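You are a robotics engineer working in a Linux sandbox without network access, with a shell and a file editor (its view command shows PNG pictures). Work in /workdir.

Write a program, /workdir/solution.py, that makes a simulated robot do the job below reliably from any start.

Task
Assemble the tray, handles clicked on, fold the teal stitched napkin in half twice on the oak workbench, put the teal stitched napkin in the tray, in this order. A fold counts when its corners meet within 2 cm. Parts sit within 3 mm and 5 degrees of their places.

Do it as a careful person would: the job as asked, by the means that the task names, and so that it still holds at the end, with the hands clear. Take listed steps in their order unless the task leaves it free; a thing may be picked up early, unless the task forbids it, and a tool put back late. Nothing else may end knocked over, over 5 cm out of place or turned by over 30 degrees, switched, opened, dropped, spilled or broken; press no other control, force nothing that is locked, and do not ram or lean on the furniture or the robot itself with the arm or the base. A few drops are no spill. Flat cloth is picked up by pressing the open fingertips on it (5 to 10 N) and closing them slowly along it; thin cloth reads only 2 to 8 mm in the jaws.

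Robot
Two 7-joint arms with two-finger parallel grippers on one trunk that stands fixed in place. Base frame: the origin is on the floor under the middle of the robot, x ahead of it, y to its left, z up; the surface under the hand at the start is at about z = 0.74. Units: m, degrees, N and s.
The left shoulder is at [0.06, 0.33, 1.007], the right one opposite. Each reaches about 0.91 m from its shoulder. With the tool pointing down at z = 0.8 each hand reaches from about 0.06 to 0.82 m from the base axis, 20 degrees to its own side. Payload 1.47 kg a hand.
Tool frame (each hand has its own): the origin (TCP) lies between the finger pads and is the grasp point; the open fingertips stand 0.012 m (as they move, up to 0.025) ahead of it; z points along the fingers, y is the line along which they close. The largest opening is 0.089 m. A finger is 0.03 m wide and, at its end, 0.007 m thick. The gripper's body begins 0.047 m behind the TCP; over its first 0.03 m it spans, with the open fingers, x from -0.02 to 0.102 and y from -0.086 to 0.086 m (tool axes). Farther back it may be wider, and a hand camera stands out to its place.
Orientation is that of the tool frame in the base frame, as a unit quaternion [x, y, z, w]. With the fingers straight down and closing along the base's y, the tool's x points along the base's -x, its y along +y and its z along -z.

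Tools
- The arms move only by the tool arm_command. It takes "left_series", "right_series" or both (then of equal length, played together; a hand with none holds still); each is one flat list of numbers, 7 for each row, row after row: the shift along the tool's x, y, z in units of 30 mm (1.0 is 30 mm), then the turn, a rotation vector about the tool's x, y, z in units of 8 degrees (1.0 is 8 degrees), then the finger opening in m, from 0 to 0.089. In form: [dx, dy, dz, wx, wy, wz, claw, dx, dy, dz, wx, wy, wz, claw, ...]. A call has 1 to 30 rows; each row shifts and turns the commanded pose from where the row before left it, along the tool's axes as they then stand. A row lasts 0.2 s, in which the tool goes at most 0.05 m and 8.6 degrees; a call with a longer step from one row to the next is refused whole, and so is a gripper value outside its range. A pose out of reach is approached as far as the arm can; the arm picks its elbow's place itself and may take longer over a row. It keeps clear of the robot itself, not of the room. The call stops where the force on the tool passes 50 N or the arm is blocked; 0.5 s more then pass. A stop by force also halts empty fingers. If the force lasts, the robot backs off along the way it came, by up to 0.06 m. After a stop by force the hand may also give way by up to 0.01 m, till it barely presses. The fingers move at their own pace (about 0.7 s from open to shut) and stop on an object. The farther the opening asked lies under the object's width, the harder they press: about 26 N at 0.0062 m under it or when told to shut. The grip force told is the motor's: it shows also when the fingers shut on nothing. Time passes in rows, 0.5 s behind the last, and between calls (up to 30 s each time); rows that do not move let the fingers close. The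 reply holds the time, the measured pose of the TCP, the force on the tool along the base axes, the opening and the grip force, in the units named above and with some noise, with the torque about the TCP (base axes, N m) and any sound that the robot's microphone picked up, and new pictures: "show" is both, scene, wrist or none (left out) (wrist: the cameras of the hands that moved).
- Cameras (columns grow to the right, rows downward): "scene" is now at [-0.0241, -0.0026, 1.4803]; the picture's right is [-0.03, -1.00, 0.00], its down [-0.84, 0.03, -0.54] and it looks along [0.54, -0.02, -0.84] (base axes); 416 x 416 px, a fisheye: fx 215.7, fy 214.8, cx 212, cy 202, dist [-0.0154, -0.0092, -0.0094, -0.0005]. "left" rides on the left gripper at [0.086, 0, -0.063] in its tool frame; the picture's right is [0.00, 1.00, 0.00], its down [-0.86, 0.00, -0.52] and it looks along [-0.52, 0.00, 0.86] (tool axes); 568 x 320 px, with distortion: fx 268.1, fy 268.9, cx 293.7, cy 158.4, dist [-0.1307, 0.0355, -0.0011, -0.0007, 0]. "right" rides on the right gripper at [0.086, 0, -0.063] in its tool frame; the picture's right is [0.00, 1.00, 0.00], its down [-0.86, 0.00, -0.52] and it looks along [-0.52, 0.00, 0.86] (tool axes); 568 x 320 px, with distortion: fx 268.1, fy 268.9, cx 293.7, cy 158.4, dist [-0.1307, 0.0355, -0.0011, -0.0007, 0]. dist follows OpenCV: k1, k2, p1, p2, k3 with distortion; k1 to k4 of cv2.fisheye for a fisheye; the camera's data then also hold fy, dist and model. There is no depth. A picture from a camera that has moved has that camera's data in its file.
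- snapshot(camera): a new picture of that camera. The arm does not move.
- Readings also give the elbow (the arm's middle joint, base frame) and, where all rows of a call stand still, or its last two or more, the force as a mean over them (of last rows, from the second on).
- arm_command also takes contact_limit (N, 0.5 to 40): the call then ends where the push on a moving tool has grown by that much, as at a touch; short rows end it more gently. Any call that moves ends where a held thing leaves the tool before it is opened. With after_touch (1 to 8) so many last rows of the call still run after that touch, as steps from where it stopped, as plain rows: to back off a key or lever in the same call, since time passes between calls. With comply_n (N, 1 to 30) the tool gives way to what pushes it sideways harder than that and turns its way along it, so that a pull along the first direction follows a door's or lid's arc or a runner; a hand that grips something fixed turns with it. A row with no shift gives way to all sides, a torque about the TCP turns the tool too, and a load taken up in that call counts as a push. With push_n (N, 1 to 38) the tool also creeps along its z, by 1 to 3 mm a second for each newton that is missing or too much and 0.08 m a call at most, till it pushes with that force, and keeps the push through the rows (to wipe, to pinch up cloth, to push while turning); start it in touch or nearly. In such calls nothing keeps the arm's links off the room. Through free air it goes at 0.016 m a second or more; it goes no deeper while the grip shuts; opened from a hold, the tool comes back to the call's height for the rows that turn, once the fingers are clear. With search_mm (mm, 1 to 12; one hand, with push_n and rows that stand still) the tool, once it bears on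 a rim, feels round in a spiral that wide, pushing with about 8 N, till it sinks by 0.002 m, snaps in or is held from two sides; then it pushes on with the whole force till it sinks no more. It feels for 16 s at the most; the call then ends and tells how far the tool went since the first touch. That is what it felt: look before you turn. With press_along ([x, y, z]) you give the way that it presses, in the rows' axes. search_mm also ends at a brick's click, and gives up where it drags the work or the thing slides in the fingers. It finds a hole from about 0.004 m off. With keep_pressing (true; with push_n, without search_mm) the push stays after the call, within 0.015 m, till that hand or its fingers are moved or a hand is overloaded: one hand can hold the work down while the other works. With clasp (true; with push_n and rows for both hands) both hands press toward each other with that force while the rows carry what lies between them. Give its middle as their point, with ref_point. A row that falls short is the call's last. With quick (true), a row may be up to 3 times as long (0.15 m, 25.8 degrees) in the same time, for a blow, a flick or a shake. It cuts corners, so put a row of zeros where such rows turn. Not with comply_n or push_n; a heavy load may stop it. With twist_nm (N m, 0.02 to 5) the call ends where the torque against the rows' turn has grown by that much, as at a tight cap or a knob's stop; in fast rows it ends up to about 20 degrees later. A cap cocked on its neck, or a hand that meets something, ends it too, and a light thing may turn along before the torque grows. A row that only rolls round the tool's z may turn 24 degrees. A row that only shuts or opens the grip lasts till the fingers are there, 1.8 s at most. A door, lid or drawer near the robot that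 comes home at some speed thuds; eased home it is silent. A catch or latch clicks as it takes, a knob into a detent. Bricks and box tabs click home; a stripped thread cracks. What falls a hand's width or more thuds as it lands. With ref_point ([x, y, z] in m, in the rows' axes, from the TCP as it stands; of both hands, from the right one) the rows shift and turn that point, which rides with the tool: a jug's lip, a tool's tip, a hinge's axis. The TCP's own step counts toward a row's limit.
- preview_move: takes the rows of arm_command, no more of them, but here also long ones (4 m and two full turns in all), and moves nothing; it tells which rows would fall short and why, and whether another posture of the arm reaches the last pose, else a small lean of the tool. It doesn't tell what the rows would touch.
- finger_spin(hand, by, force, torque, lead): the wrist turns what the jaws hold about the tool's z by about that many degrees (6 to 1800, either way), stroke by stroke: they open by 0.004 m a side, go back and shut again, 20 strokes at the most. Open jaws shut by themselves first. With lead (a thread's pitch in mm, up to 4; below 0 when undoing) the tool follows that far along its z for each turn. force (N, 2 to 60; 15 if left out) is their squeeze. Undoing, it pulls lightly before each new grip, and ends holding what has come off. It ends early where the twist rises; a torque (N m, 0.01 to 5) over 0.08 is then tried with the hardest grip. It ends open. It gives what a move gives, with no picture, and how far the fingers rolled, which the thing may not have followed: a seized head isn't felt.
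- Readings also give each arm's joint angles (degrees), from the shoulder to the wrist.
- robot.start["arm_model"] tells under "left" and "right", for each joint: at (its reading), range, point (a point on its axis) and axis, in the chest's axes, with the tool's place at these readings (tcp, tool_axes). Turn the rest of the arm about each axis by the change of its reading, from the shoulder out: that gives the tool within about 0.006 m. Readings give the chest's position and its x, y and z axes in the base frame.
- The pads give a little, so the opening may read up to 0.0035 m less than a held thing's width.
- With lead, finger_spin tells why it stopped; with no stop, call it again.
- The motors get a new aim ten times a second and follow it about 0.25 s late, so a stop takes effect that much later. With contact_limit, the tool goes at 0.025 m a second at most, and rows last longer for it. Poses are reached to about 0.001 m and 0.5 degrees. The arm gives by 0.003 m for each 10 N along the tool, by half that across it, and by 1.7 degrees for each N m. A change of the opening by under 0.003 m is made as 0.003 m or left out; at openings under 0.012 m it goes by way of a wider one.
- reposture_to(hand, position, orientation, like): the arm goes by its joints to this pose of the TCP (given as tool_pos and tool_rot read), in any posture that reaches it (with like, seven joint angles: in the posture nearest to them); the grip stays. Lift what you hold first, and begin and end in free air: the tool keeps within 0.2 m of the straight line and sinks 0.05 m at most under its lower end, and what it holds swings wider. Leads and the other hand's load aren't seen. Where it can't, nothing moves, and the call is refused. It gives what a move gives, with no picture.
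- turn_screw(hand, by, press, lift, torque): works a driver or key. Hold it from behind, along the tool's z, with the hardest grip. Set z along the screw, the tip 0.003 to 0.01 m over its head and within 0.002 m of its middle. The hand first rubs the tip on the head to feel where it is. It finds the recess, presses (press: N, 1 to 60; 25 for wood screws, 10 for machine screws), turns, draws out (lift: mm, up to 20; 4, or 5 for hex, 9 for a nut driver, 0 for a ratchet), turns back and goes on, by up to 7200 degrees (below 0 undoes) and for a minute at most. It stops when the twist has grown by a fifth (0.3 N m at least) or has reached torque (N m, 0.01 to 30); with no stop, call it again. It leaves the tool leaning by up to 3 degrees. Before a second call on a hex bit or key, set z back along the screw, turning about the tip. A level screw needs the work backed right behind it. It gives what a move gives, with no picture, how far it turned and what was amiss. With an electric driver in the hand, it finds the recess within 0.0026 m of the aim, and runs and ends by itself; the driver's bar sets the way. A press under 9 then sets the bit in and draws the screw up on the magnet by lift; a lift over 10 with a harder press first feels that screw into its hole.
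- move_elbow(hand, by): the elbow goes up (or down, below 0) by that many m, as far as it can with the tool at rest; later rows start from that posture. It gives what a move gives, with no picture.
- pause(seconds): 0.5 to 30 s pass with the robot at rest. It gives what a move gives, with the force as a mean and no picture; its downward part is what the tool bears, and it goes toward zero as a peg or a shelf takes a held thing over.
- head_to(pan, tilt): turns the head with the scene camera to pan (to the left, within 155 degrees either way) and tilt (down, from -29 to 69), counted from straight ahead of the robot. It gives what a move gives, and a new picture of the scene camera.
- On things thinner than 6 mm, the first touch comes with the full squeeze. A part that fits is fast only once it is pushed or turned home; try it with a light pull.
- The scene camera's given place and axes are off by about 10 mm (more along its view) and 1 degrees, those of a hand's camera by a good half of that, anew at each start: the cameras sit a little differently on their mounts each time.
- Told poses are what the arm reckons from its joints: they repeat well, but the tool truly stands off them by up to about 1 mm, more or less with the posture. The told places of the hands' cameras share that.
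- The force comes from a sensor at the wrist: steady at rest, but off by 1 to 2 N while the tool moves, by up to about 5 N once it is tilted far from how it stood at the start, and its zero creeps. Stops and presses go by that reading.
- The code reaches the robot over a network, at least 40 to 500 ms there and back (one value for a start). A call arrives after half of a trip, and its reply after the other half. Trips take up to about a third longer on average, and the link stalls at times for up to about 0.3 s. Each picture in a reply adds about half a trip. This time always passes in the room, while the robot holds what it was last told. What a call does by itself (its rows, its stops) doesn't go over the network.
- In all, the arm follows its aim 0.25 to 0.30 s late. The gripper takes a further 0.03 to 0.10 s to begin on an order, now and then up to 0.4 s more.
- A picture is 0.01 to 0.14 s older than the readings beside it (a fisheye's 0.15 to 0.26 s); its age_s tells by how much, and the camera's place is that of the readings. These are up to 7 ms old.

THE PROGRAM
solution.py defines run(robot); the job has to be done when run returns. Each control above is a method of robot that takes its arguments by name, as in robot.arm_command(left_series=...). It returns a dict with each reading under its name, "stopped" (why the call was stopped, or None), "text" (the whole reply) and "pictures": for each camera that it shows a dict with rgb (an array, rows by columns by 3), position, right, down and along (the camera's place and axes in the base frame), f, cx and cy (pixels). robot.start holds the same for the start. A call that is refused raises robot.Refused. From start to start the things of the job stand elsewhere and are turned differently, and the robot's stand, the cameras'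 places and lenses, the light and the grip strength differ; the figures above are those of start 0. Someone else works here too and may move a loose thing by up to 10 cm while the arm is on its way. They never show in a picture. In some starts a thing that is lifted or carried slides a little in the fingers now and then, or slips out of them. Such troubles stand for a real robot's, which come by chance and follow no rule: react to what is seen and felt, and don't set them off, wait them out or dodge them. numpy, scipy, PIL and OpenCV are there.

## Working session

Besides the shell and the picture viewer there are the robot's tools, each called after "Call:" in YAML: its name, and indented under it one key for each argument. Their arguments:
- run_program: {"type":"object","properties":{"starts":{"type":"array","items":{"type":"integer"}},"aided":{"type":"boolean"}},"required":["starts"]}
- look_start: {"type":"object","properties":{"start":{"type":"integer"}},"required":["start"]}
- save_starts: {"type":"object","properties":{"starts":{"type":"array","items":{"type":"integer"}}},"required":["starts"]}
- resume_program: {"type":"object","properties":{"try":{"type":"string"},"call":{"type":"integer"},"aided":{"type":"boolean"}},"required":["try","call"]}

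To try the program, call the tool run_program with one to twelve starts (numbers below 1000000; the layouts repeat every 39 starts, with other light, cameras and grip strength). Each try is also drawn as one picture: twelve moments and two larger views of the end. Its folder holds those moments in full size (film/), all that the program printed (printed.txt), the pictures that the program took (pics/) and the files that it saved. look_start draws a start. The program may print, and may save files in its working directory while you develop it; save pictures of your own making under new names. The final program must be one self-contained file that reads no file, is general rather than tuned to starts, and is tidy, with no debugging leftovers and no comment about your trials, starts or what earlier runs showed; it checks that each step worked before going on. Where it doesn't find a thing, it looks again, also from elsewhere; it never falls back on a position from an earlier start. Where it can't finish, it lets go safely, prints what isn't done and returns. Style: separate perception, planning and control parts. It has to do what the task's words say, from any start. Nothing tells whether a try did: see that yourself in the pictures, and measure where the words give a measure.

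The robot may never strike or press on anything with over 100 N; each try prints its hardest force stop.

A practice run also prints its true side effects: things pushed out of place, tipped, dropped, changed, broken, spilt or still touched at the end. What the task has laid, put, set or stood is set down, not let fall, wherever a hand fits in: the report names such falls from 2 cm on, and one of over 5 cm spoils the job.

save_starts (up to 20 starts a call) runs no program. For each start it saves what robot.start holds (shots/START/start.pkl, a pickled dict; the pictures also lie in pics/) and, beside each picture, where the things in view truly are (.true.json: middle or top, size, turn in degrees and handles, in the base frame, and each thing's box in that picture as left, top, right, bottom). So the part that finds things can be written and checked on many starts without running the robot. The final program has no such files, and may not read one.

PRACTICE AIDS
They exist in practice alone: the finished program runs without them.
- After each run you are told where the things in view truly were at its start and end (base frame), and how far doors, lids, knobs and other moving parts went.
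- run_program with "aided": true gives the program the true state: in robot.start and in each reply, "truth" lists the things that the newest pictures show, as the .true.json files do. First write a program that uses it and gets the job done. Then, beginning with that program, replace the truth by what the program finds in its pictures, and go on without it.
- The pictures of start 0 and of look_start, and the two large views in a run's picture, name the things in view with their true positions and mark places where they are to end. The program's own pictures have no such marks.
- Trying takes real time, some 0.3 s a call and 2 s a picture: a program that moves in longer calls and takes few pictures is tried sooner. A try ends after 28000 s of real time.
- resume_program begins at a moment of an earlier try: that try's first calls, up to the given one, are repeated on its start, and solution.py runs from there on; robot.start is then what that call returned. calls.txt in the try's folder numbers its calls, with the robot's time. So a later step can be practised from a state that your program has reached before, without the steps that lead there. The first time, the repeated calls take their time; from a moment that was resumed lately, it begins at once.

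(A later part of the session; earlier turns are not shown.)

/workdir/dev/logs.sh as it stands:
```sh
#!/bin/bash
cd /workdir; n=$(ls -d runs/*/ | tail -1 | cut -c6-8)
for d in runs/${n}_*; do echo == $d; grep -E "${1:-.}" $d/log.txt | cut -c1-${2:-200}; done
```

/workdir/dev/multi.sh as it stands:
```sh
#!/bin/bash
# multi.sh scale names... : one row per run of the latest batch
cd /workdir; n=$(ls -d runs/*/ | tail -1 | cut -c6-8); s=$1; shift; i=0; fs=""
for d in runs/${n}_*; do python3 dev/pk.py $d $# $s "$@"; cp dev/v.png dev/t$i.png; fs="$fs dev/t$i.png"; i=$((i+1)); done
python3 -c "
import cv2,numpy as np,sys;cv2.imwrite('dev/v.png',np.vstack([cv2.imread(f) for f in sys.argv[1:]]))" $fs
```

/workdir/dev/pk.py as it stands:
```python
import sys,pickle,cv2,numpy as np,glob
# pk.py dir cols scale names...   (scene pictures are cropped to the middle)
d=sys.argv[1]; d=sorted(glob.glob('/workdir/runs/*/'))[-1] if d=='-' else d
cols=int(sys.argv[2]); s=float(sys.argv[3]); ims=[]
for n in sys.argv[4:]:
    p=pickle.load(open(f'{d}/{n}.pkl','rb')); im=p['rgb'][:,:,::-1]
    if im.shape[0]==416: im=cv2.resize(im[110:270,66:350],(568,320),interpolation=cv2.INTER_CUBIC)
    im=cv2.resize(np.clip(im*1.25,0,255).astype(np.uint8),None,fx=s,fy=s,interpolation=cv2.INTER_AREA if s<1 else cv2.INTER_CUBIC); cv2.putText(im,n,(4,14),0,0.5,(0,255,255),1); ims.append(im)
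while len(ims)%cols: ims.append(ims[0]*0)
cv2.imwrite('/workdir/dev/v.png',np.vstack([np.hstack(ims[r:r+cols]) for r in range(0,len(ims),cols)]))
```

Call:
run_program:
  starts: [0,2,11,12]
  aided: true

```text
start 0: the program ran to its end; ended at 131 s after 53 calls; force stops 0; side effects: none; picture: runs/020_start0/film.png
truly, at the start (base frame, m): notched tray side middle [0.588, -0.17, 0.767], turned 0.0 degrees; plain tray side middle [0.588, -0.216, 0.763], turned 0.0 degrees; notched tray side middle [0.588, -0.262, 0.767], turned 0.0 degrees; plain tray side middle [0.588, -0.308, 0.763], turned 0.0 degrees; brass handle middle [0.738, -0.337, 0.744], turned -130.0 degrees; brass handle middle [0.463, -0.348, 0.748], turned -152.0 degrees; teal stitched napkin middle [0.542, 0.271, 0.741], its own corners [[0.634, 0.118, 0.741], [0.694, 0.354, 0.742], [0.456, 0.418, 0.741], [0.395, 0.182, 0.743]], 100% lying open; oak workbench top [0.598, -0.34, 0.74], turned -90.0 degrees; tray top [0.588, -0.025, 0.754], turned -90.0 degrees; tray parts board middle [0.588, -0.16, 0.751], turned -90.0 degrees; napkin tray middle [0.588, -0.025, 0.75], turned -90.0 degrees
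truly, at the end (base frame, m): notched tray side middle [0.588, -0.17, 0.767], turned 0.0 degrees; plain tray side middle [0.588, -0.216, 0.763], turned 0.0 degrees; notched tray side middle [0.588, -0.262, 0.767], turned 0.0 degrees; plain tray side middle [0.588, -0.308, 0.763], turned 0.0 degrees; brass handle middle [0.738, -0.337, 0.744], turned -130.0 degrees; brass handle middle [0.463, -0.348, 0.748], turned -152.0 degrees; teal stitched napkin middle [0.312, 0.088, 0.75], its own corners [[0.284, 0.125, 0.741], [0.295, 0.128, 0.741], [0.289, 0.132, 0.741], [0.259, 0.094, 0.741]], 19% lying open; oak workbench top [0.598, -0.34, 0.74], turned -90.0 degrees; tray top [0.588, -0.025, 0.754], turned -90.0 degrees; napkin tray middle [0.588, -0.025, 0.75], turned -90.0 degrees; tray parts board middle [0.588, -0.16, 0.751], turned -90.0 degrees

start 2: the program ran to its end; ended at 122 s after 53 calls; force stops 0; side effects: none; picture: runs/020_start2/film.png
truly, at the start (base frame, m): notched tray side middle [0.638, -0.27, 0.767], turned 0.0 degrees; plain tray side middle [0.638, -0.316, 0.763], turned 0.0 degrees; notched tray side middle [0.638, -0.362, 0.767], turned 0.0 degrees; plain tray side middle [0.638, -0.408, 0.763], turned 0.0 degrees; brass handle middle [0.73, -0.445, 0.75], turned 35.0 degrees; brass handle middle [0.558, -0.462, 0.75], turned 84.0 degrees; teal stitched napkin middle [0.661, 0.178, 0.741], its own corners [[0.826, 0.109, 0.741], [0.735, 0.335, 0.742], [0.505, 0.246, 0.741], [0.596, 0.019, 0.743]], 100% lying open; oak workbench top [0.648, -0.44, 0.74], turned -90.0 degrees; tray top [0.638, -0.125, 0.754], turned -90.0 degrees; napkin tray middle [0.638, -0.125, 0.75], turned -90.0 degrees
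truly, at the end (base frame, m): notched tray side middle [0.638, -0.27, 0.767], turned 0.0 degrees; plain tray side middle [0.638, -0.316, 0.763], turned 0.0 degrees; notched tray side middle [0.638, -0.362, 0.767], turned 0.0 degrees; plain tray side middle [0.638, -0.408, 0.763], turned 0.0 degrees; brass handle middle [0.558, -0.462, 0.75], turned 84.0 degrees; teal stitched napkin middle [0.407, -0.049, 0.746], its own corners [[0.398, 0.004, 0.741], [0.372, -0.05, 0.748], [0.369, -0.027, 0.742], [0.379, 0.01, 0.741]], 26% lying open; oak workbench top [0.648, -0.44, 0.74], turned -90.0 degrees; napkin tray middle [0.638, -0.125, 0.75], turned -90.0 degrees; tray parts board middle [0.638, -0.26, 0.751], turned -90.0 degrees

start 11: the program ran to its end; ended at 131 s after 53 calls; force stops 0; side effects: none; picture: runs/020_start11/film.png
truly, at the start (base frame, m): notched tray side middle [0.638, -0.12, 0.767], turned 0.0 degrees; plain tray side middle [0.638, -0.166, 0.763], turned 0.0 degrees; notched tray side middle [0.638, -0.212, 0.767], turned 0.0 degrees; plain tray side middle [0.638, -0.258, 0.763], turned 0.0 degrees; brass handle middle [0.76, -0.385, 0.744], turned 28.0 degrees; brass handle middle [0.546, -0.341, 0.75], turned -95.0 degrees; teal stitched napkin middle [0.658, 0.313, 0.741], its own corners [[0.801, 0.205, 0.741], [0.768, 0.447, 0.742], [0.523, 0.416, 0.741], [0.556, 0.175, 0.743]], 100% lying open; oak workbench top [0.648, -0.29, 0.74], turned -90.0 degrees; tray top [0.638, 0.025, 0.754], turned -90.0 degrees; napkin tray middle [0.638, 0.025, 0.75], turned -90.0 degrees
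truly, at the end (base frame, m): notched tray side middle [0.641, -0.12, 0.767], turned 0.0 degrees; plain tray side middle [0.638, -0.166, 0.763], turned 0.0 degrees; notched tray side middle [0.638, -0.212, 0.767], turned 0.0 degrees; plain tray side middle [0.638, -0.258, 0.763], turned 0.0 degrees; brass handle middle [0.546, -0.341, 0.75], turned -95.0 degrees; teal stitched napkin middle [0.384, 0.087, 0.752], its own corners [[0.351, 0.128, 0.742], [0.354, 0.128, 0.741], [0.364, 0.117, 0.74], [0.359, 0.126, 0.746]], 18% lying open; oak workbench top [0.648, -0.29, 0.74], turned -90.0 degrees; tray parts board middle [0.638, -0.11, 0.751], turned -90.0 degrees; napkin tray middle [0.638, 0.025, 0.75], turned -90.0 degrees

start 12: the program ran to its end; ended at 136 s after 53 calls; force stops 0; side effects: none; picture: runs/020_start12/film.png
truly, at the start (base frame, m): notched tray side middle [0.688, -0.27, 0.767], turned 0.0 degrees; plain tray side middle [0.688, -0.316, 0.763], turned 0.0 degrees; notched tray side middle [0.688, -0.362, 0.767], turned 0.0 degrees; plain tray side middle [0.688, -0.408, 0.763], turned 0.0 degrees; brass handle middle [0.745, -0.5, 0.75], turned -105.0 degrees; brass handle middle [0.567, -0.49, 0.748], turned 24.0 degrees; teal stitched napkin middle [0.642, 0.208, 0.741], its own corners [[0.715, 0.045, 0.741], [0.803, 0.273, 0.742], [0.574, 0.364, 0.741], [0.486, 0.137, 0.743]], 100% lying open; oak workbench top [0.698, -0.44, 0.74], turned -90.0 degrees; tray top [0.688, -0.125, 0.754], turned -90.0 degrees
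truly, at the end (base frame, m): notched tray side middle [0.688, -0.27, 0.767], turned 0.0 degrees; plain tray side middle [0.688, -0.316, 0.763], turned 0.0 degrees; notched tray side middle [0.688, -0.362, 0.767], turned 0.0 degrees; plain tray side middle [0.688, -0.408, 0.763], turned 0.0 degrees; brass handle middle [0.567, -0.49, 0.748], turned 24.0 degrees; teal stitched napkin middle [0.475, -0.092, 0.747], its own corners [[0.408, -0.032, 0.741], [0.413, -0.046, 0.741], [0.442, -0.044, 0.741], [0.425, -0.037, 0.749]], 25% lying open; napkin tray middle [0.688, -0.125, 0.75], turned -90.0 degrees; tray parts board middle [0.688, -0.26, 0.751], turned -90.0 degrees
```

```bash
cd /workdir && dev/logs.sh 'VAR|^S (pin|han)|RES|stopped|reach' 270; dev/multi.sh 0.5 p1 w1 p2 w2 w3
```

```text
== runs/020_start0
VARIANT slow=2,op=0.06,op2=0.06,in3=0.008
S pinch [[-27, 1, 0], [31, 1, 0], [-27, 0, 0], [31, 2, 0]] 0.0041 0.0029
S hang [[-4, 118, -104], [-8, 123, -96], [1, -125, -104], [-3, -119, -101]]
RESULT1 [[-4.36, -2.65], [-3.07, -3.25]]
S pinch [[-19, -6, 0], [-28, 1, 0], [21, -14, 0], [27, -4, 0]] 0.0041 0.0032
  go2 None [14.42 40.09 -3.2 ] [88.38 79.3  -5.8 ] [3.8, -4.4, 0.1] [-3.5, 4.7, 0.1] 0.0029 0.0029 ["left hand out of reach, approached as far as the arm can: row 1 (row 1: the arm would meet the robot's body; short by 0.0 m and 7.0 degrees)"]
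S hang [[17, 97, -116], [12, 102, -106], [9, 97, -98], [-1, 90, -86]]
  go2 None [-137.22   39.99  115.77] [-65.63  74.4  113.91] [3.4, -4.7, 0.0] [-3.1, 4.8, 0.7] 0.0029 0.0029 ["left hand out of reach, approached as far as the arm can: row 1 (row 1: the arm would meet the robot's body; short by 0.001 m and 7.0 degrees)"]
  go2 None [-152.92   42.69  112.27] [-75.83  71.1  106.01] [0.1, 0.0, 0.1] [-0.2, 0.3, 0.4] 0.0296 0.0299 ["left hand out of reach, approached as far as the arm can: row 1 (row 1: the arm would meet the robot's body; short by 0.004 m and 5.0 degrees)"]
  go2 None [-196.92   42.69   55.27] [-113.63   69.1    44.91] [0.2, 0.0, 0.1] [-0.2, -0.2, 0.1] 0.0296 0.0299 ["left hand out of reach, approached as far as the arm can: row 1 (row 1: the arm would meet the robot's body; short by 0.006 m and 7.0 degrees)"]
RESULT2 50.2 [[-131, 98, -3], [-137, 102, -3], [-141, 94, -3], [-166, 62, -3]]
S pinch [[8, 0, 0], [8, 1, 0], [7, 1, 0], [7, 2, 0]] 0.0328 0.0316
S hang [[7, 178, -118], [1, 182, -118], [-4, 175, -118], [-29, 144, -118]]
RESULT3 49.5 [[-123, 178, -3], [-129, 182, -3], [-134, 175, -3], [-159, 144, -3]]
== runs/020_start11
VARIANT slow=2,op=0.044,op2=0.044,in3=0.008,push=10
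S pinch [[-14, -3, 0], [25, 3, 0], [-23, -3, 0], [22, 2, 0]] 0.002 0.0029
S hang [[-5, 127, -120], [-11, 127, -103], [4, -116, -128], [-8, -114, -108]]
RESULT1 [[-16.4, -1.71], [-18.28, -2.4]]
S pinch [[-22, 2, 0], [-22, 3, 0], [15, -12, 0], [17, -10, 0]] 0.004 0.0032
S hang [[33, 99, -101], [76, 91, -103], [36, 91, -104], [37, 78, -92]]
  go2 None [-107.3    32.33  118.2 ] [-89.81  27.75 114.97] [-0.6, -8.5, 0.2] [1.1, 8.4, -0.5] 0.004 0.0032 ['left hand out of reach, approached as far as the arm can: row 1 (row 1: joint 7 at its end (1 is at the shoulder); short by 0.001 m and 6.0 degrees)']
  go2 None [-122.5    37.53  115.  ] [-100.81   23.45  104.97] [0.2, -0.3, 0.6] [0.4, -0.2, -0.2] 0.0301 0.0301 ['left hand out of reach, approached as far as the arm can: row 1 (row 1: joint 7 at its end (1 is at the shoulder); short by 0.004 m and 6.0 degrees)']
  go2 None [-166.4    37.53   58.  ] [-136.81   22.55   43.97] [0.3, -0.1, 0.9] [0.4, -0.1, -0.4] 0.0301 0.0301 ['left hand out of reach, approached as far as the arm can: row 1 (row 1: joint 7 at its end (1 is at the shoulder); short by 0.005 m and 7.0 degrees)']
RESULT2 17.0 [[-114, 98, -3], [-104, 87, -4], [-117, 98, -2], [-109, 96, 2]]
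S pinch [[0, 0, 0], [0, 0, 0], [0, 0, 0], [0, 0, 0]] 0.04 0.0403
S hang [[16, 178, -118], [26, 167, -119], [13, 178, -117], [21, 176, -113]]
RESULT3 17.0 [[-114, 178, -3], [-104, 167, -4], [-117, 178, -2], [-109, 176, 2]]
== runs/020_start12
VARIANT slow=1
S pinch [[-16, -4, 0], [25, 0, 0], [-25, -4, 0], [27, 0, 0]] 0.0045 0.0032
S hang [[-7, 115, -118], [-11, 121, -101], [-11, -129, -109], [-15, -121, -99]]
RESULT1 [[-13.75, -6.07], [-6.75, -7.78]]
S pinch [[-25, 2, 0], [-24, 2, 0], [24, -2, 0], [22, -3, 0]] 0.0026 0.0064
  go2 None [ 8.64 -8.53 -4.2 ] [82.5  35.31 -6.3 ] [4.0, -5.1, -0.3] [-4.5, 5.1, -0.1] 0.0029 0.0026 ['left hand out of reach, approached as far as the arm can: row 1 (row 1: joint 7 at its end (1 is at the shoulder); short by 0.0 m and 7.0 degrees)']
S hang [[0, 39, -119], [10, 47, -109], [-20, 36, -101], [-11, 34, -91]]
  go2 None [-142.92   -8.73  115.42] [-71.89  31.91 113.83] [3.9, -5.8, -0.4] [-4.5, 5.9, -0.3] 0.0029 0.0026 ['left hand out of reach, approached as far as the arm can: row 1 (row 1: joint 7 at its end (1 is at the shoulder); short by 0.0 m and 7.0 degrees)']
  go2 None [-159.52   -6.13  111.52] [-81.09  27.91 106.53] [-0.2, -0.3, 0.0] [-0.4, 0.0, -0.2] 0.0294 0.0294 ['left hand out of reach, approached as far as the arm can: row 1 (row 1: joint 7 at its end (1 is at the shoulder); short by 0.004 m and 5.0 degrees)']
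  go2 None [-203.52   -6.13   54.52] [-119.19   28.91   45.13] [-0.2, -0.4, 0.1] [-0.3, -0.3, -0.1] 0.0294 0.0294 ['left hand out of reach, approached as far as the arm can: row 1 (row 1: joint 7 at its end (1 is at the shoulder); short by 0.006 m and 7.0 degrees)']
RESULT2 56.9 [[-108, 21, -3], [-52, 11, -3], [-101, 37, -3], [-96, 23, 3]]
S pinch [[5, -11, 0], [1, 2, 0], [7, -8, 0], [13, -5, 5]] 0.0 0.0048
  go2 stopped in row 3 (left hand): the held thing left the tool; the commanded pose is now the  [136.85  79.7  -74.4 ] [135.75  79.3  -76.7 ] [-0.1, -0.4, -0.6] [-0.1, 0.1, 0.0] 0.0 0.0038 []
S hang [[36, 93, -117], [81, 92, -119], [48, 110, -118], [56, 97, -106]]
RESULT3 36.1 [[-105, 4, -3], [-76, 6, -3], [-110, 18, -3], [-93, 13, 5]]
== runs/020_start2
VARIANT slow=2
S pinch [[-20, -1, 0], [23, -2, 0], [-26, -2, 0], [32, -2, 0]] 0.0061 0.0032
S hang [[1, 117, -107], [-9, 118, -98], [3, -126, -103], [-3, -121, -99]]
RESULT1 [[-2.48, -1.97], [-2.14, -2.91]]
S pinch [[-6, -11, 0], [-20, 0, -1], [13, -13, 0], [22, -1, -1]] 0.0071 0.0063
  go2 None [11.5  -7.89 -6.  ] [85.58 32.09 -6.2 ] [2.0, -3.1, -0.3] [-2.4, 2.9, -0.5] 0.0063 0.0023 ["left hand out of reach, approached as far as the arm can: row 1 (row 1: the arm would meet the robot's body; short by 0.0 m and 7.0 degrees)"]
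S hang [[18, 29, -129], [13, 54, -110], [-6, 34, -111], [-10, 27, -95]]
  go2 None [-140.24   -7.89  113.65] [-68.89  29.19 114.28] [1.9, -3.3, 0.0] [-2.2, 2.9, -0.2] 0.0063 0.0023 ["left hand out of reach, approached as far as the arm can: row 1 (row 1: the arm would meet the robot's body; short by 0.0 m and 7.0 degrees)"]
  go2 None [-156.24   -6.89  110.65] [-79.59  28.19 106.78] [0.0, 0.0, -0.4] [0.0, 0.0, -0.3] 0.0304 0.0296 ["left hand out of reach, approached as far as the arm can: row 1 (row 1: the arm would meet the robot's body; short by 0.004 m and 6.0 degrees)"]
  go2 None [-200.24   -6.89   53.65] [-117.59   28.69   45.98] [-0.1, 0.3, 0.0] [0.6, -0.1, 0.1] 0.0304 0.0296 ["left hand out of reach, approached as far as the arm can: row 1 (row 1: the arm would meet the robot's body; short by 0.005 m and 7.0 degrees)"]
RESULT2 33.2 [[-121, 21, -3], [-109, 52, -4], [-132, 38, -3], [-134, 40, 0]]
S pinch [[3, 1, 0], [3, 1, 1], [3, 3, 0], [3, 2, 0]] 0.0367 0.0372
S hang [[15, -15, -109], [20, 9, -111], [55, 56, -118], [30, 59, -118]]
RESULT3 60.4 [[-96, 0, 4], [-99, 23, -2], [-70, 54, -3], [-89, 60, -3]]
```

View /workdir/dev/v.png

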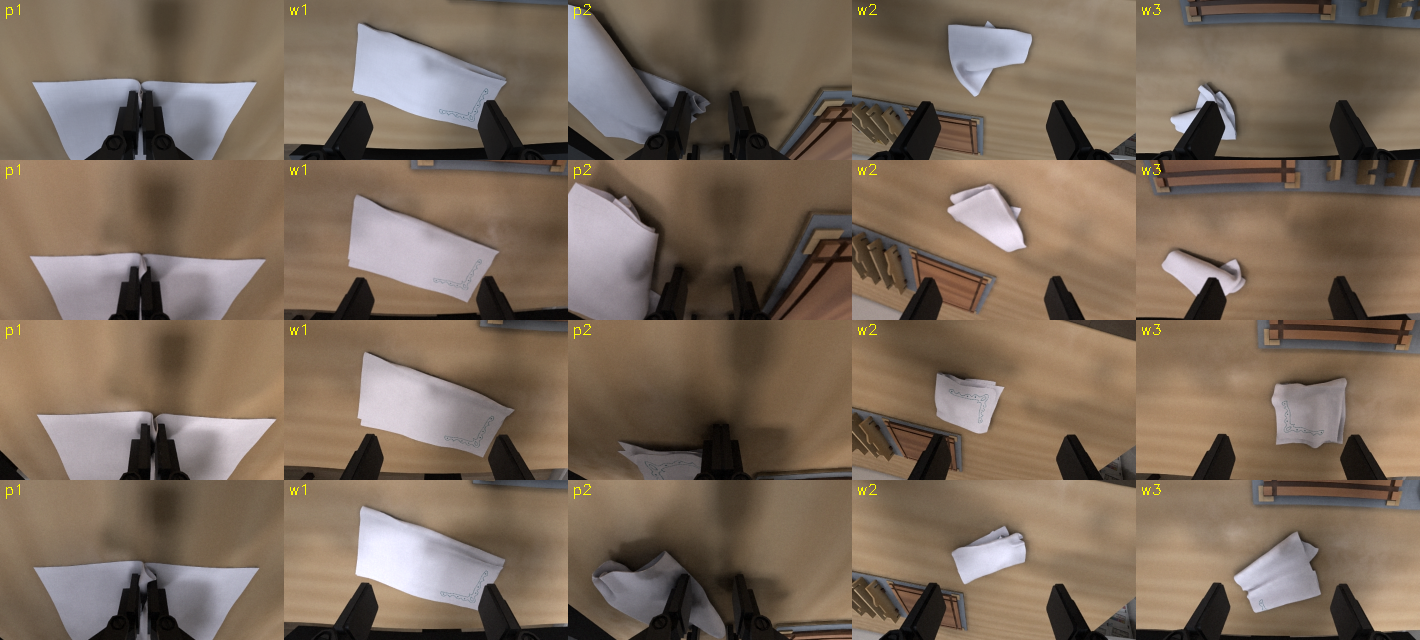

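```bash
cd /workdir && ls . src dev && cat src/00_head.py src/10_kit.py
```

```text
.:
__pycache__
dev
pics
runs
shots
solution.py
src
start0

dev:
build.sh
c0.npy
devtools.py
dv.py
kin0.py
lib0.py
logs.sh
m0.png
m1.png
meas.py
mont.py
multi.sh
pk.py
queue.txt
sol.py
summ.py
summ.txt
summ2.py
t0.png
t1.png
t2.png
t3.png
t_calib.py
v.png
v2.png
x_calib.py
x_h1.py
x_h2.py
x_n1.py
x_n2.py
x_n3.py
x_n4.py
x_n5.py
x_n6.py
x_p.py
x_side1.py
xl.py

src:
00_head.py
10_kit.py
20_camera.py
50_control.py
"""Assemble the napkin tray, click its handles on, fold the napkin twice and lay it in the tray."""
import cv2
import numpy as np
from scipy.ndimage import map_coordinates
from scipy.optimize import least_squares
from scipy.spatial.transform import Rotation

MM = 0.001
X, Y, Z = np.eye(3)


class Failed(Exception):
    """A step did not work out."""


# ======================================================================================
# Geometry
# ======================================================================================
def unit(v):
    return np.asarray(v, float) / np.linalg.norm(v)


def turn(axis, degrees):
    return Rotation.from_rotvec(unit(axis) * np.radians(degrees)).as_matrix()


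def rotation(vector):
    return cv2.Rodrigues(np.asarray(vector, float))[0]


def rotation_vector(matrix):
    return Rotation.from_matrix(matrix).as_rotvec()


def wrap(degrees):
    return (degrees + 180.0) % 360.0 - 180.0


def heading(v):
    return np.degrees(np.arctan2(v[1], v[0]))


def direction(degrees):
    return np.array([np.cos(np.radians(degrees)), np.sin(np.radians(degrees)), 0.0])


class Pose:
    """A rigid frame: position p and axes R (columns)."""

    def __init__(self, p=(0, 0, 0), R=np.eye(3)):
        self.p, self.R = np.array(p, float), np.array(R, float)

    def __matmul__(self, other):
        return Pose(self.p + self.R @ other.p, self.R @ other.R)

    def __call__(self, points):
        return np.asarray(points, float) @ self.R.T + self.p

    def inv(self):
        return Pose(-self.R.T @ self.p, self.R.T)

    def shifted(self, shift):
        return Pose(self.p + shift, self.R)

    def turned(self, axis, degrees, about=None):
        about = self.p if about is None else about
        R = turn(axis, degrees)
        return Pose(about + R @ (self.p - about), R @ self.R)

    def nudged(self, six):
        """This pose after a small shift and turn given in its own axes."""
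        return self @ Pose(six[:3], rotation(six[3:6]))


def tool_axes(facing, pitch=0.0):
    """Fingers down, the camera's side towards `facing`; pitch swings the fingertips that way."""
    return turn(Z, facing) @ np.diag([1.0, -1.0, -1.0]) @ turn(Y, pitch)


# ======================================================================================
# The kit and the gripper, as measured (mm in the edge lists, m elsewhere)
# ======================================================================================
# Kit frame: origin under the tray's middle at bench level, z up, the rack towards -y.
BOARD_TOP, GROOVE_FLOOR, BASE_TOP = 6 * MM, 10 * MM, 14 * MM
BASE_HALF, WALL_AT = 98 * MM, 83 * MM
BOARD_X, BOARD_Y = (-110 * MM, 110 * MM), (-385 * MM, 115 * MM)
RACK = [("notched", -145 * MM), ("plain", -191 * MM), ("notched", -237 * MM), ("plain", -283 * MM)]
# Side frame: origin in the middle of the lower edge, x along the side, z up.
SIDE_THICKNESS, SIDE_HEIGHT, HUMP_HEIGHT = 6 * MM, 34 * MM, 42 * MM
# The hand camera in the tool frame.
CAMERA_SEAT = Pose([0.086, 0.0, -0.063], np.array([[0, 1, 0], [-0.8549, 0, -0.5188], [-0.5188, 0, 0.8549]]).T)


def fingertip_depth(opening):
    """How far the fingertips stand ahead of the TCP: they swing forward as they close."""
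    return np.sqrt(0.055 ** 2 - (opening / 2 - 0.009) ** 2) - 0.030
```

```bash
cd /workdir && cat src/20_camera.py src/50_control.py
```

```text
# ======================================================================================
# Perception: cameras and edge fitting
# ======================================================================================
class Lens:
    """What is learnt about one camera: its true seat on the mount and its true optics."""

    PRIOR = np.array([6 * MM] * 3 + [0.012] * 3 + [0.01, 2.0, 2.0, 0.01])

    def __init__(self):
        self.error = np.zeros(10)      # shift, turn, focal scale, centre, radial term


class View:
    """One picture, with the mapping between its pixels and the base frame."""

    def __init__(self, picture, lens):
        self.lens, self.data = lens, picture
        u, _, vt = np.linalg.svd(np.array([picture["right"], picture["down"], picture["along"]]).T)
        self.told = Pose(picture["position"], u @ vt)
        self.fisheye = picture.get("model") == "fisheye"
        self.rgb = picture["rgb"].astype(np.float32)
        self.height, self.width = self.rgb.shape[:2]
        self.wood = cv2.GaussianBlur(self.rgb @ np.float32([0.5, 0.5, 0.0]), (0, 0), 0.6)

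    def pose(self, error=None):
        return self.told.nudged(self.lens.error if error is None else error)

    def _to_pixels(self, q, error):
        d = self.data
        k = np.asarray(d["dist"], float)
        x, y = np.moveaxis(q[..., :2] / np.maximum(q[..., 2:], 1e-3), -1, 0)
        r2 = x * x + y * y
        if self.fisheye:
            r = np.sqrt(r2) + 1e-12
            t = np.arctan(r)
            scale = t * (1 + k[0] * t ** 2 + k[1] * t ** 4 + k[2] * t ** 6 + k[3] * t ** 8) / r
            u, v = x * scale, y * scale
        else:
            scale = 1 + (k[0] + error[9]) * r2 + k[1] * r2 ** 2 + k[4] * r2 ** 3
            u = x * scale + 2 * k[2] * x * y + k[3] * (r2 + 2 * x * x)
            v = y * scale + k[2] * (r2 + 2 * y * y) + 2 * k[3] * x * y
        zoom = 1 + error[6]
        return np.stack([u * d["f"] * zoom + d["cx"] + error[7], v * d["fy"] * zoom + d["cy"] + error[8]], -1)

    def project(self, points, error=None):
        error = self.lens.error if error is None else error
        return self._to_pixels(self.pose(error).inv()(points), error)

    def rays(self, pixels):
        """Directions (base frame) in which a hand camera sees these pixels."""
        pixels = np.asarray(pixels, float)
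        q = np.ones(pixels.shape[:-1] + (3,))
        q[..., :2] = 0.0
        for _ in range(12):
            q[..., :2] += (pixels - self._to_pixels(q, self.lens.error)) / self.data["f"]
        return q @ self.pose().R.T

    def on_level(self, pixels, z):
        origin, rays = self.pose().p, self.rays(pixels)
        return origin + rays * ((z - origin[2]) / np.minimum(rays[..., 2:], -1e-3))

    def inside(self, pixels, border=2):
        return ((pixels[..., 0] > border) & (pixels[..., 0] < self.width - 1 - border)
                & (pixels[..., 1] > border) & (pixels[..., 1] < self.height - 1 - border))

    def sample(self, image, pixels):
        return map_coordinates(image, [pixels[..., 1], pixels[..., 0]], order=1, mode="nearest")


class Edges:
    """Points on a part's edges, with each edge's direction and the way off the bright face."""

    def __init__(self, segments, spacing=4 * MM):
        points, along, outward = [], [], []
        for a, b, out in segments:
            a, b = np.array(a) * MM, np.array(b) * MM
            count = max(2, int(round(np.linalg.norm(b - a) / spacing)) + 1)
            points += list(np.linspace(a, b, count))
            along += [unit(b - a)] * count
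            outward += [out] * count
        self.points, self.along, self.outward = (np.array(v, float) for v in (points, along, outward))

    def match(self, view, pose, span, usable=None, least=3.0):
        """Look across each edge for the step down in brightness.

        Gives the matched model points, the picture's normals there and the pixels found.
        """
        world = pose(self.points)
        pixels = view.project(world)
        tangent = view.project(world + 1e-4 * self.along @ pose.R.T) - pixels
        normal = np.c_[-tangent[:, 1], tangent[:, 0]]
        normal /= np.linalg.norm(normal, axis=1, keepdims=True) + 1e-12
        away = view.project(world + 1e-4 * self.outward @ pose.R.T) - pixels
        normal *= np.sign((away * normal).sum(1))[:, None]
        keep = view.inside(pixels, 4) & (True if usable is None else usable(view, world, pixels))
        pixels, normal = pixels[keep], normal[keep]
        offsets = np.arange(-span - 1.0, span + 1.01, 0.25)
        line = pixels[:, None] + offsets[None, :, None] * normal[:, None]
        side = np.c_[normal[:, 1], -normal[:, 0]][:, None]
        profile = sum(view.sample(view.wood, line + k * side) for k in (-1, 0, 1)) / 3
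        drop, offsets = profile[:, :-6] - profile[:, 6:], offsets[3:-3]
        best = np.clip(np.argmax(drop * np.exp(-0.35 * (offsets / span) ** 2), axis=1), 1, len(offsets) - 2)
        rows = np.arange(len(best))
        a, b, c = drop[rows, best - 1], drop[rows, best], drop[rows, best + 1]
        found = offsets[best] + 0.25 * np.clip(0.5 * (a - c) / np.minimum(a - 2 * b + c, -1e-6), -1, 1)
        good = (b > least) & (np.abs(found) < span)
        return self.points[keep][good], normal[good], (pixels + found[:, None] * normal)[good]


def edge_misfit(view, pose, match, error=None):
    points, normal, pixels = match
    return ((view.project(pose(points), error) - pixels) * normal).sum(1)


def softened(residuals, scale):
    """Residuals whose squares grow slowly beyond `scale`, so that false matches count little."""
    return np.sign(residuals) * scale * np.sqrt(np.log1p((residuals / scale) ** 2))


def hidden_by(boxes, eye, points):
    """Which points cannot be seen from the eye; boxes are (pose, half size) pairs."""
    hidden = np.zeros(len(points), bool)
    for pose, half in boxes:
        to_box = pose.inv()
        start = to_box(eye)
        step = to_box(points) - start
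        step[np.abs(step) < 1e-9] = 1e-9
        t1, t2 = (-half - start) / step, (half - start) / step
        enter, leave = np.minimum(t1, t2).max(1), np.maximum(t1, t2).min(1)
        hidden |= (enter < leave) & (enter > 0) & (enter < 0.985)
    return hidden


# ======================================================================================
# Control
# ======================================================================================
class Arm:
    """One arm: its readings, its reach, and straight or piecewise moves of the tool."""

    OPEN = 0.089
    WRIST_BACK, WRIST_OFFSET, STRETCH = 0.247, 0.076, 0.6485

    def __init__(self, robot, hand, readings):
        self.robot, self.hand, self.readings = robot, hand, readings
        self.opening = min(self.OPEN, self.read("grip_width"))
        model = readings["arm_model"][hand]
        chest = Pose(readings["chest position"], np.array(readings["chest axes"]).T)
        self.shoulder = chest(model["point"][0])
        self.zero_angles = np.radians(model["at"])
        self.joint_points = chest(model["point"])
        self.joint_axes = np.array([unit(chest.R @ a) for a in model["axis"]])
        self.zero_tool = chest @ Pose(model["tcp"], np.array(model["tool_axes"]).T)
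        self.limits = np.radians(model["range"])
        self.heard = ""

    def read(self, name):
        return self.readings[f"{self.hand}_{name}"]

    @property
    def pose(self):
        return Pose(self.read("tool_pos"), Rotation.from_quat(self.read("tool_rot")).as_matrix())

    @property
    def force(self):
        return np.array(self.read("force"))

    @property
    def width(self):
        return self.read("grip_width")

    def spare_reach(self, pose):
        """How much farther the arm could stretch at this pose of the tool (m)."""
        v = pose.p - self.WRIST_BACK * pose.R[:, 2] - self.shoulder
        along = v @ pose.R[:, 2]
        across = np.sqrt(max(v @ v - along ** 2, 0.0)) - self.WRIST_OFFSET
        return self.STRETCH - np.hypot(along, across)

    def wrist_roll(self, pose):
        """The tool's turn away from facing straight out from the shoulder (degrees)."""
        wrist = pose.p - self.WRIST_BACK * pose.R[:, 2]
        return wrap(self._split(pose.R)[0] - heading(wrist - self.shoulder))

    @staticmethod
    def _split(R):
        """Axes as (facing, lean): the upright tool's heading and the turn that leans it."""
        axis = np.cross(-Z, R[:, 2])
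        lean = axis * np.arctan2(np.linalg.norm(axis), -R[2, 2]) / max(np.linalg.norm(axis), 1e-9)
        return heading(rotation(lean).T @ R[:, 0]), lean

    def _forward(self, angles):
        frame, points, axes = Pose(), [], []
        for point, axis, angle in zip(self.joint_points, self.joint_axes, angles - self.zero_angles):
            points.append(frame(point))
            axes.append(frame.R @ axis)
            R = rotation(axis * angle)
            frame = frame @ Pose(point - R @ point, R)
        return frame @ self.zero_tool, np.array(points), np.array(axes)

    def _elbow_up_angles(self, goal):
        angles = np.radians([0.0, 0.0, 0.0, 100.0, 0.0, 80.0, 0.0])
        for _ in range(80):
            tool, points, axes = self._forward(angles)
            error = np.r_[goal.p - tool.p, 0.3 * rotation_vector(goal.R @ tool.R.T)]
            J = np.r_[np.cross(axes, tool.p - points).T, 0.3 * axes.T]
            J[:, 2] = 0.0
            step = J.T @ np.linalg.solve(J @ J.T + 1e-4 * np.eye(6), error)
            angles = np.clip(angles + step * min(1.0, 0.3 / max(np.abs(step).max(), 1e-9)), *self.limits.T)
        return np.degrees(angles)

    def call(self, control, **arguments):
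        reply = getattr(self.robot, control)(**arguments)
        self.readings.update(reply)
        self.heard = reply["text"]
        return reply

    def reposture(self, goal):
        """Go to the pose with the elbow up and the wrist in the middle of its range."""
        self.call("reposture_to", hand=self.hand, position=goal.p.tolist(),
                  orientation=Rotation.from_matrix(goal.R).as_quat().tolist(),
                  like=self._elbow_up_angles(goal).tolist())

    def between(self, a, b, step, turn_step=7.5, count=1):
        """Poses from a (left out) to b; the wrist goes the way round that keeps it in range."""
        (facing, lean_a), (facing_b, lean_b) = self._split(a.R), self._split(b.R)
        swing = self.wrist_roll(b) - self.wrist_roll(a)
        swing += wrap(facing_b - facing - swing)
        angle = np.hypot(swing, np.degrees(np.linalg.norm(lean_b - lean_a))) * 1.1
        count = int(max(count, np.ceil(np.linalg.norm(b.p - a.p) / step), np.ceil(angle / turn_step)))
        return [Pose(a.p + t * (b.p - a.p), rotation(lean_a + t * (lean_b - lean_a)) @ tool_axes(facing + t * swing))
                for t in np.arange(1, count + 1) / count]

    def rows(self, poses, start=None):
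        last, rows = start or self.pose, []
        for pose in poses:
            change = last.inv() @ pose
            rows.append([*(change.p / 0.03), *(np.degrees(rotation_vector(change.R)) / 8.0), self.opening])
            last = pose
        return rows

    def still(self, count):
        return [[0.0] * 6 + [self.opening] for _ in range(count)]

    def play(self, rows, **options):
        """Run the rows; gives why they were stopped, or None."""
        for first in range(0, len(rows), 30):
            series = [float(value) for row in rows[first:first + 30] for value in row]
            stopped = self.call("arm_command", **{f"{self.hand}_series": series}, **options)["stopped"]
            if stopped:
                return stopped
        return None

    def move(self, *goals, step=0.04, rest=0, **options):
        poses = [self.pose]
        for goal in goals:
            poses += self.between(poses[-1], goal, step)
        return self.play(self.rows(poses[1:]) + self.still(rest), **options)

    def jog(self, shift, **options):
        return self.move(self.pose.shifted(shift), **options)

    def grip(self, opening, rest=1):
        self.opening = float(np.clip(opening, 0.0, self.OPEN))
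        return self.play(self.still(rest))

    def look(self):
        return self.call("snapshot", camera=self.hand)["pictures"][self.hand]
```

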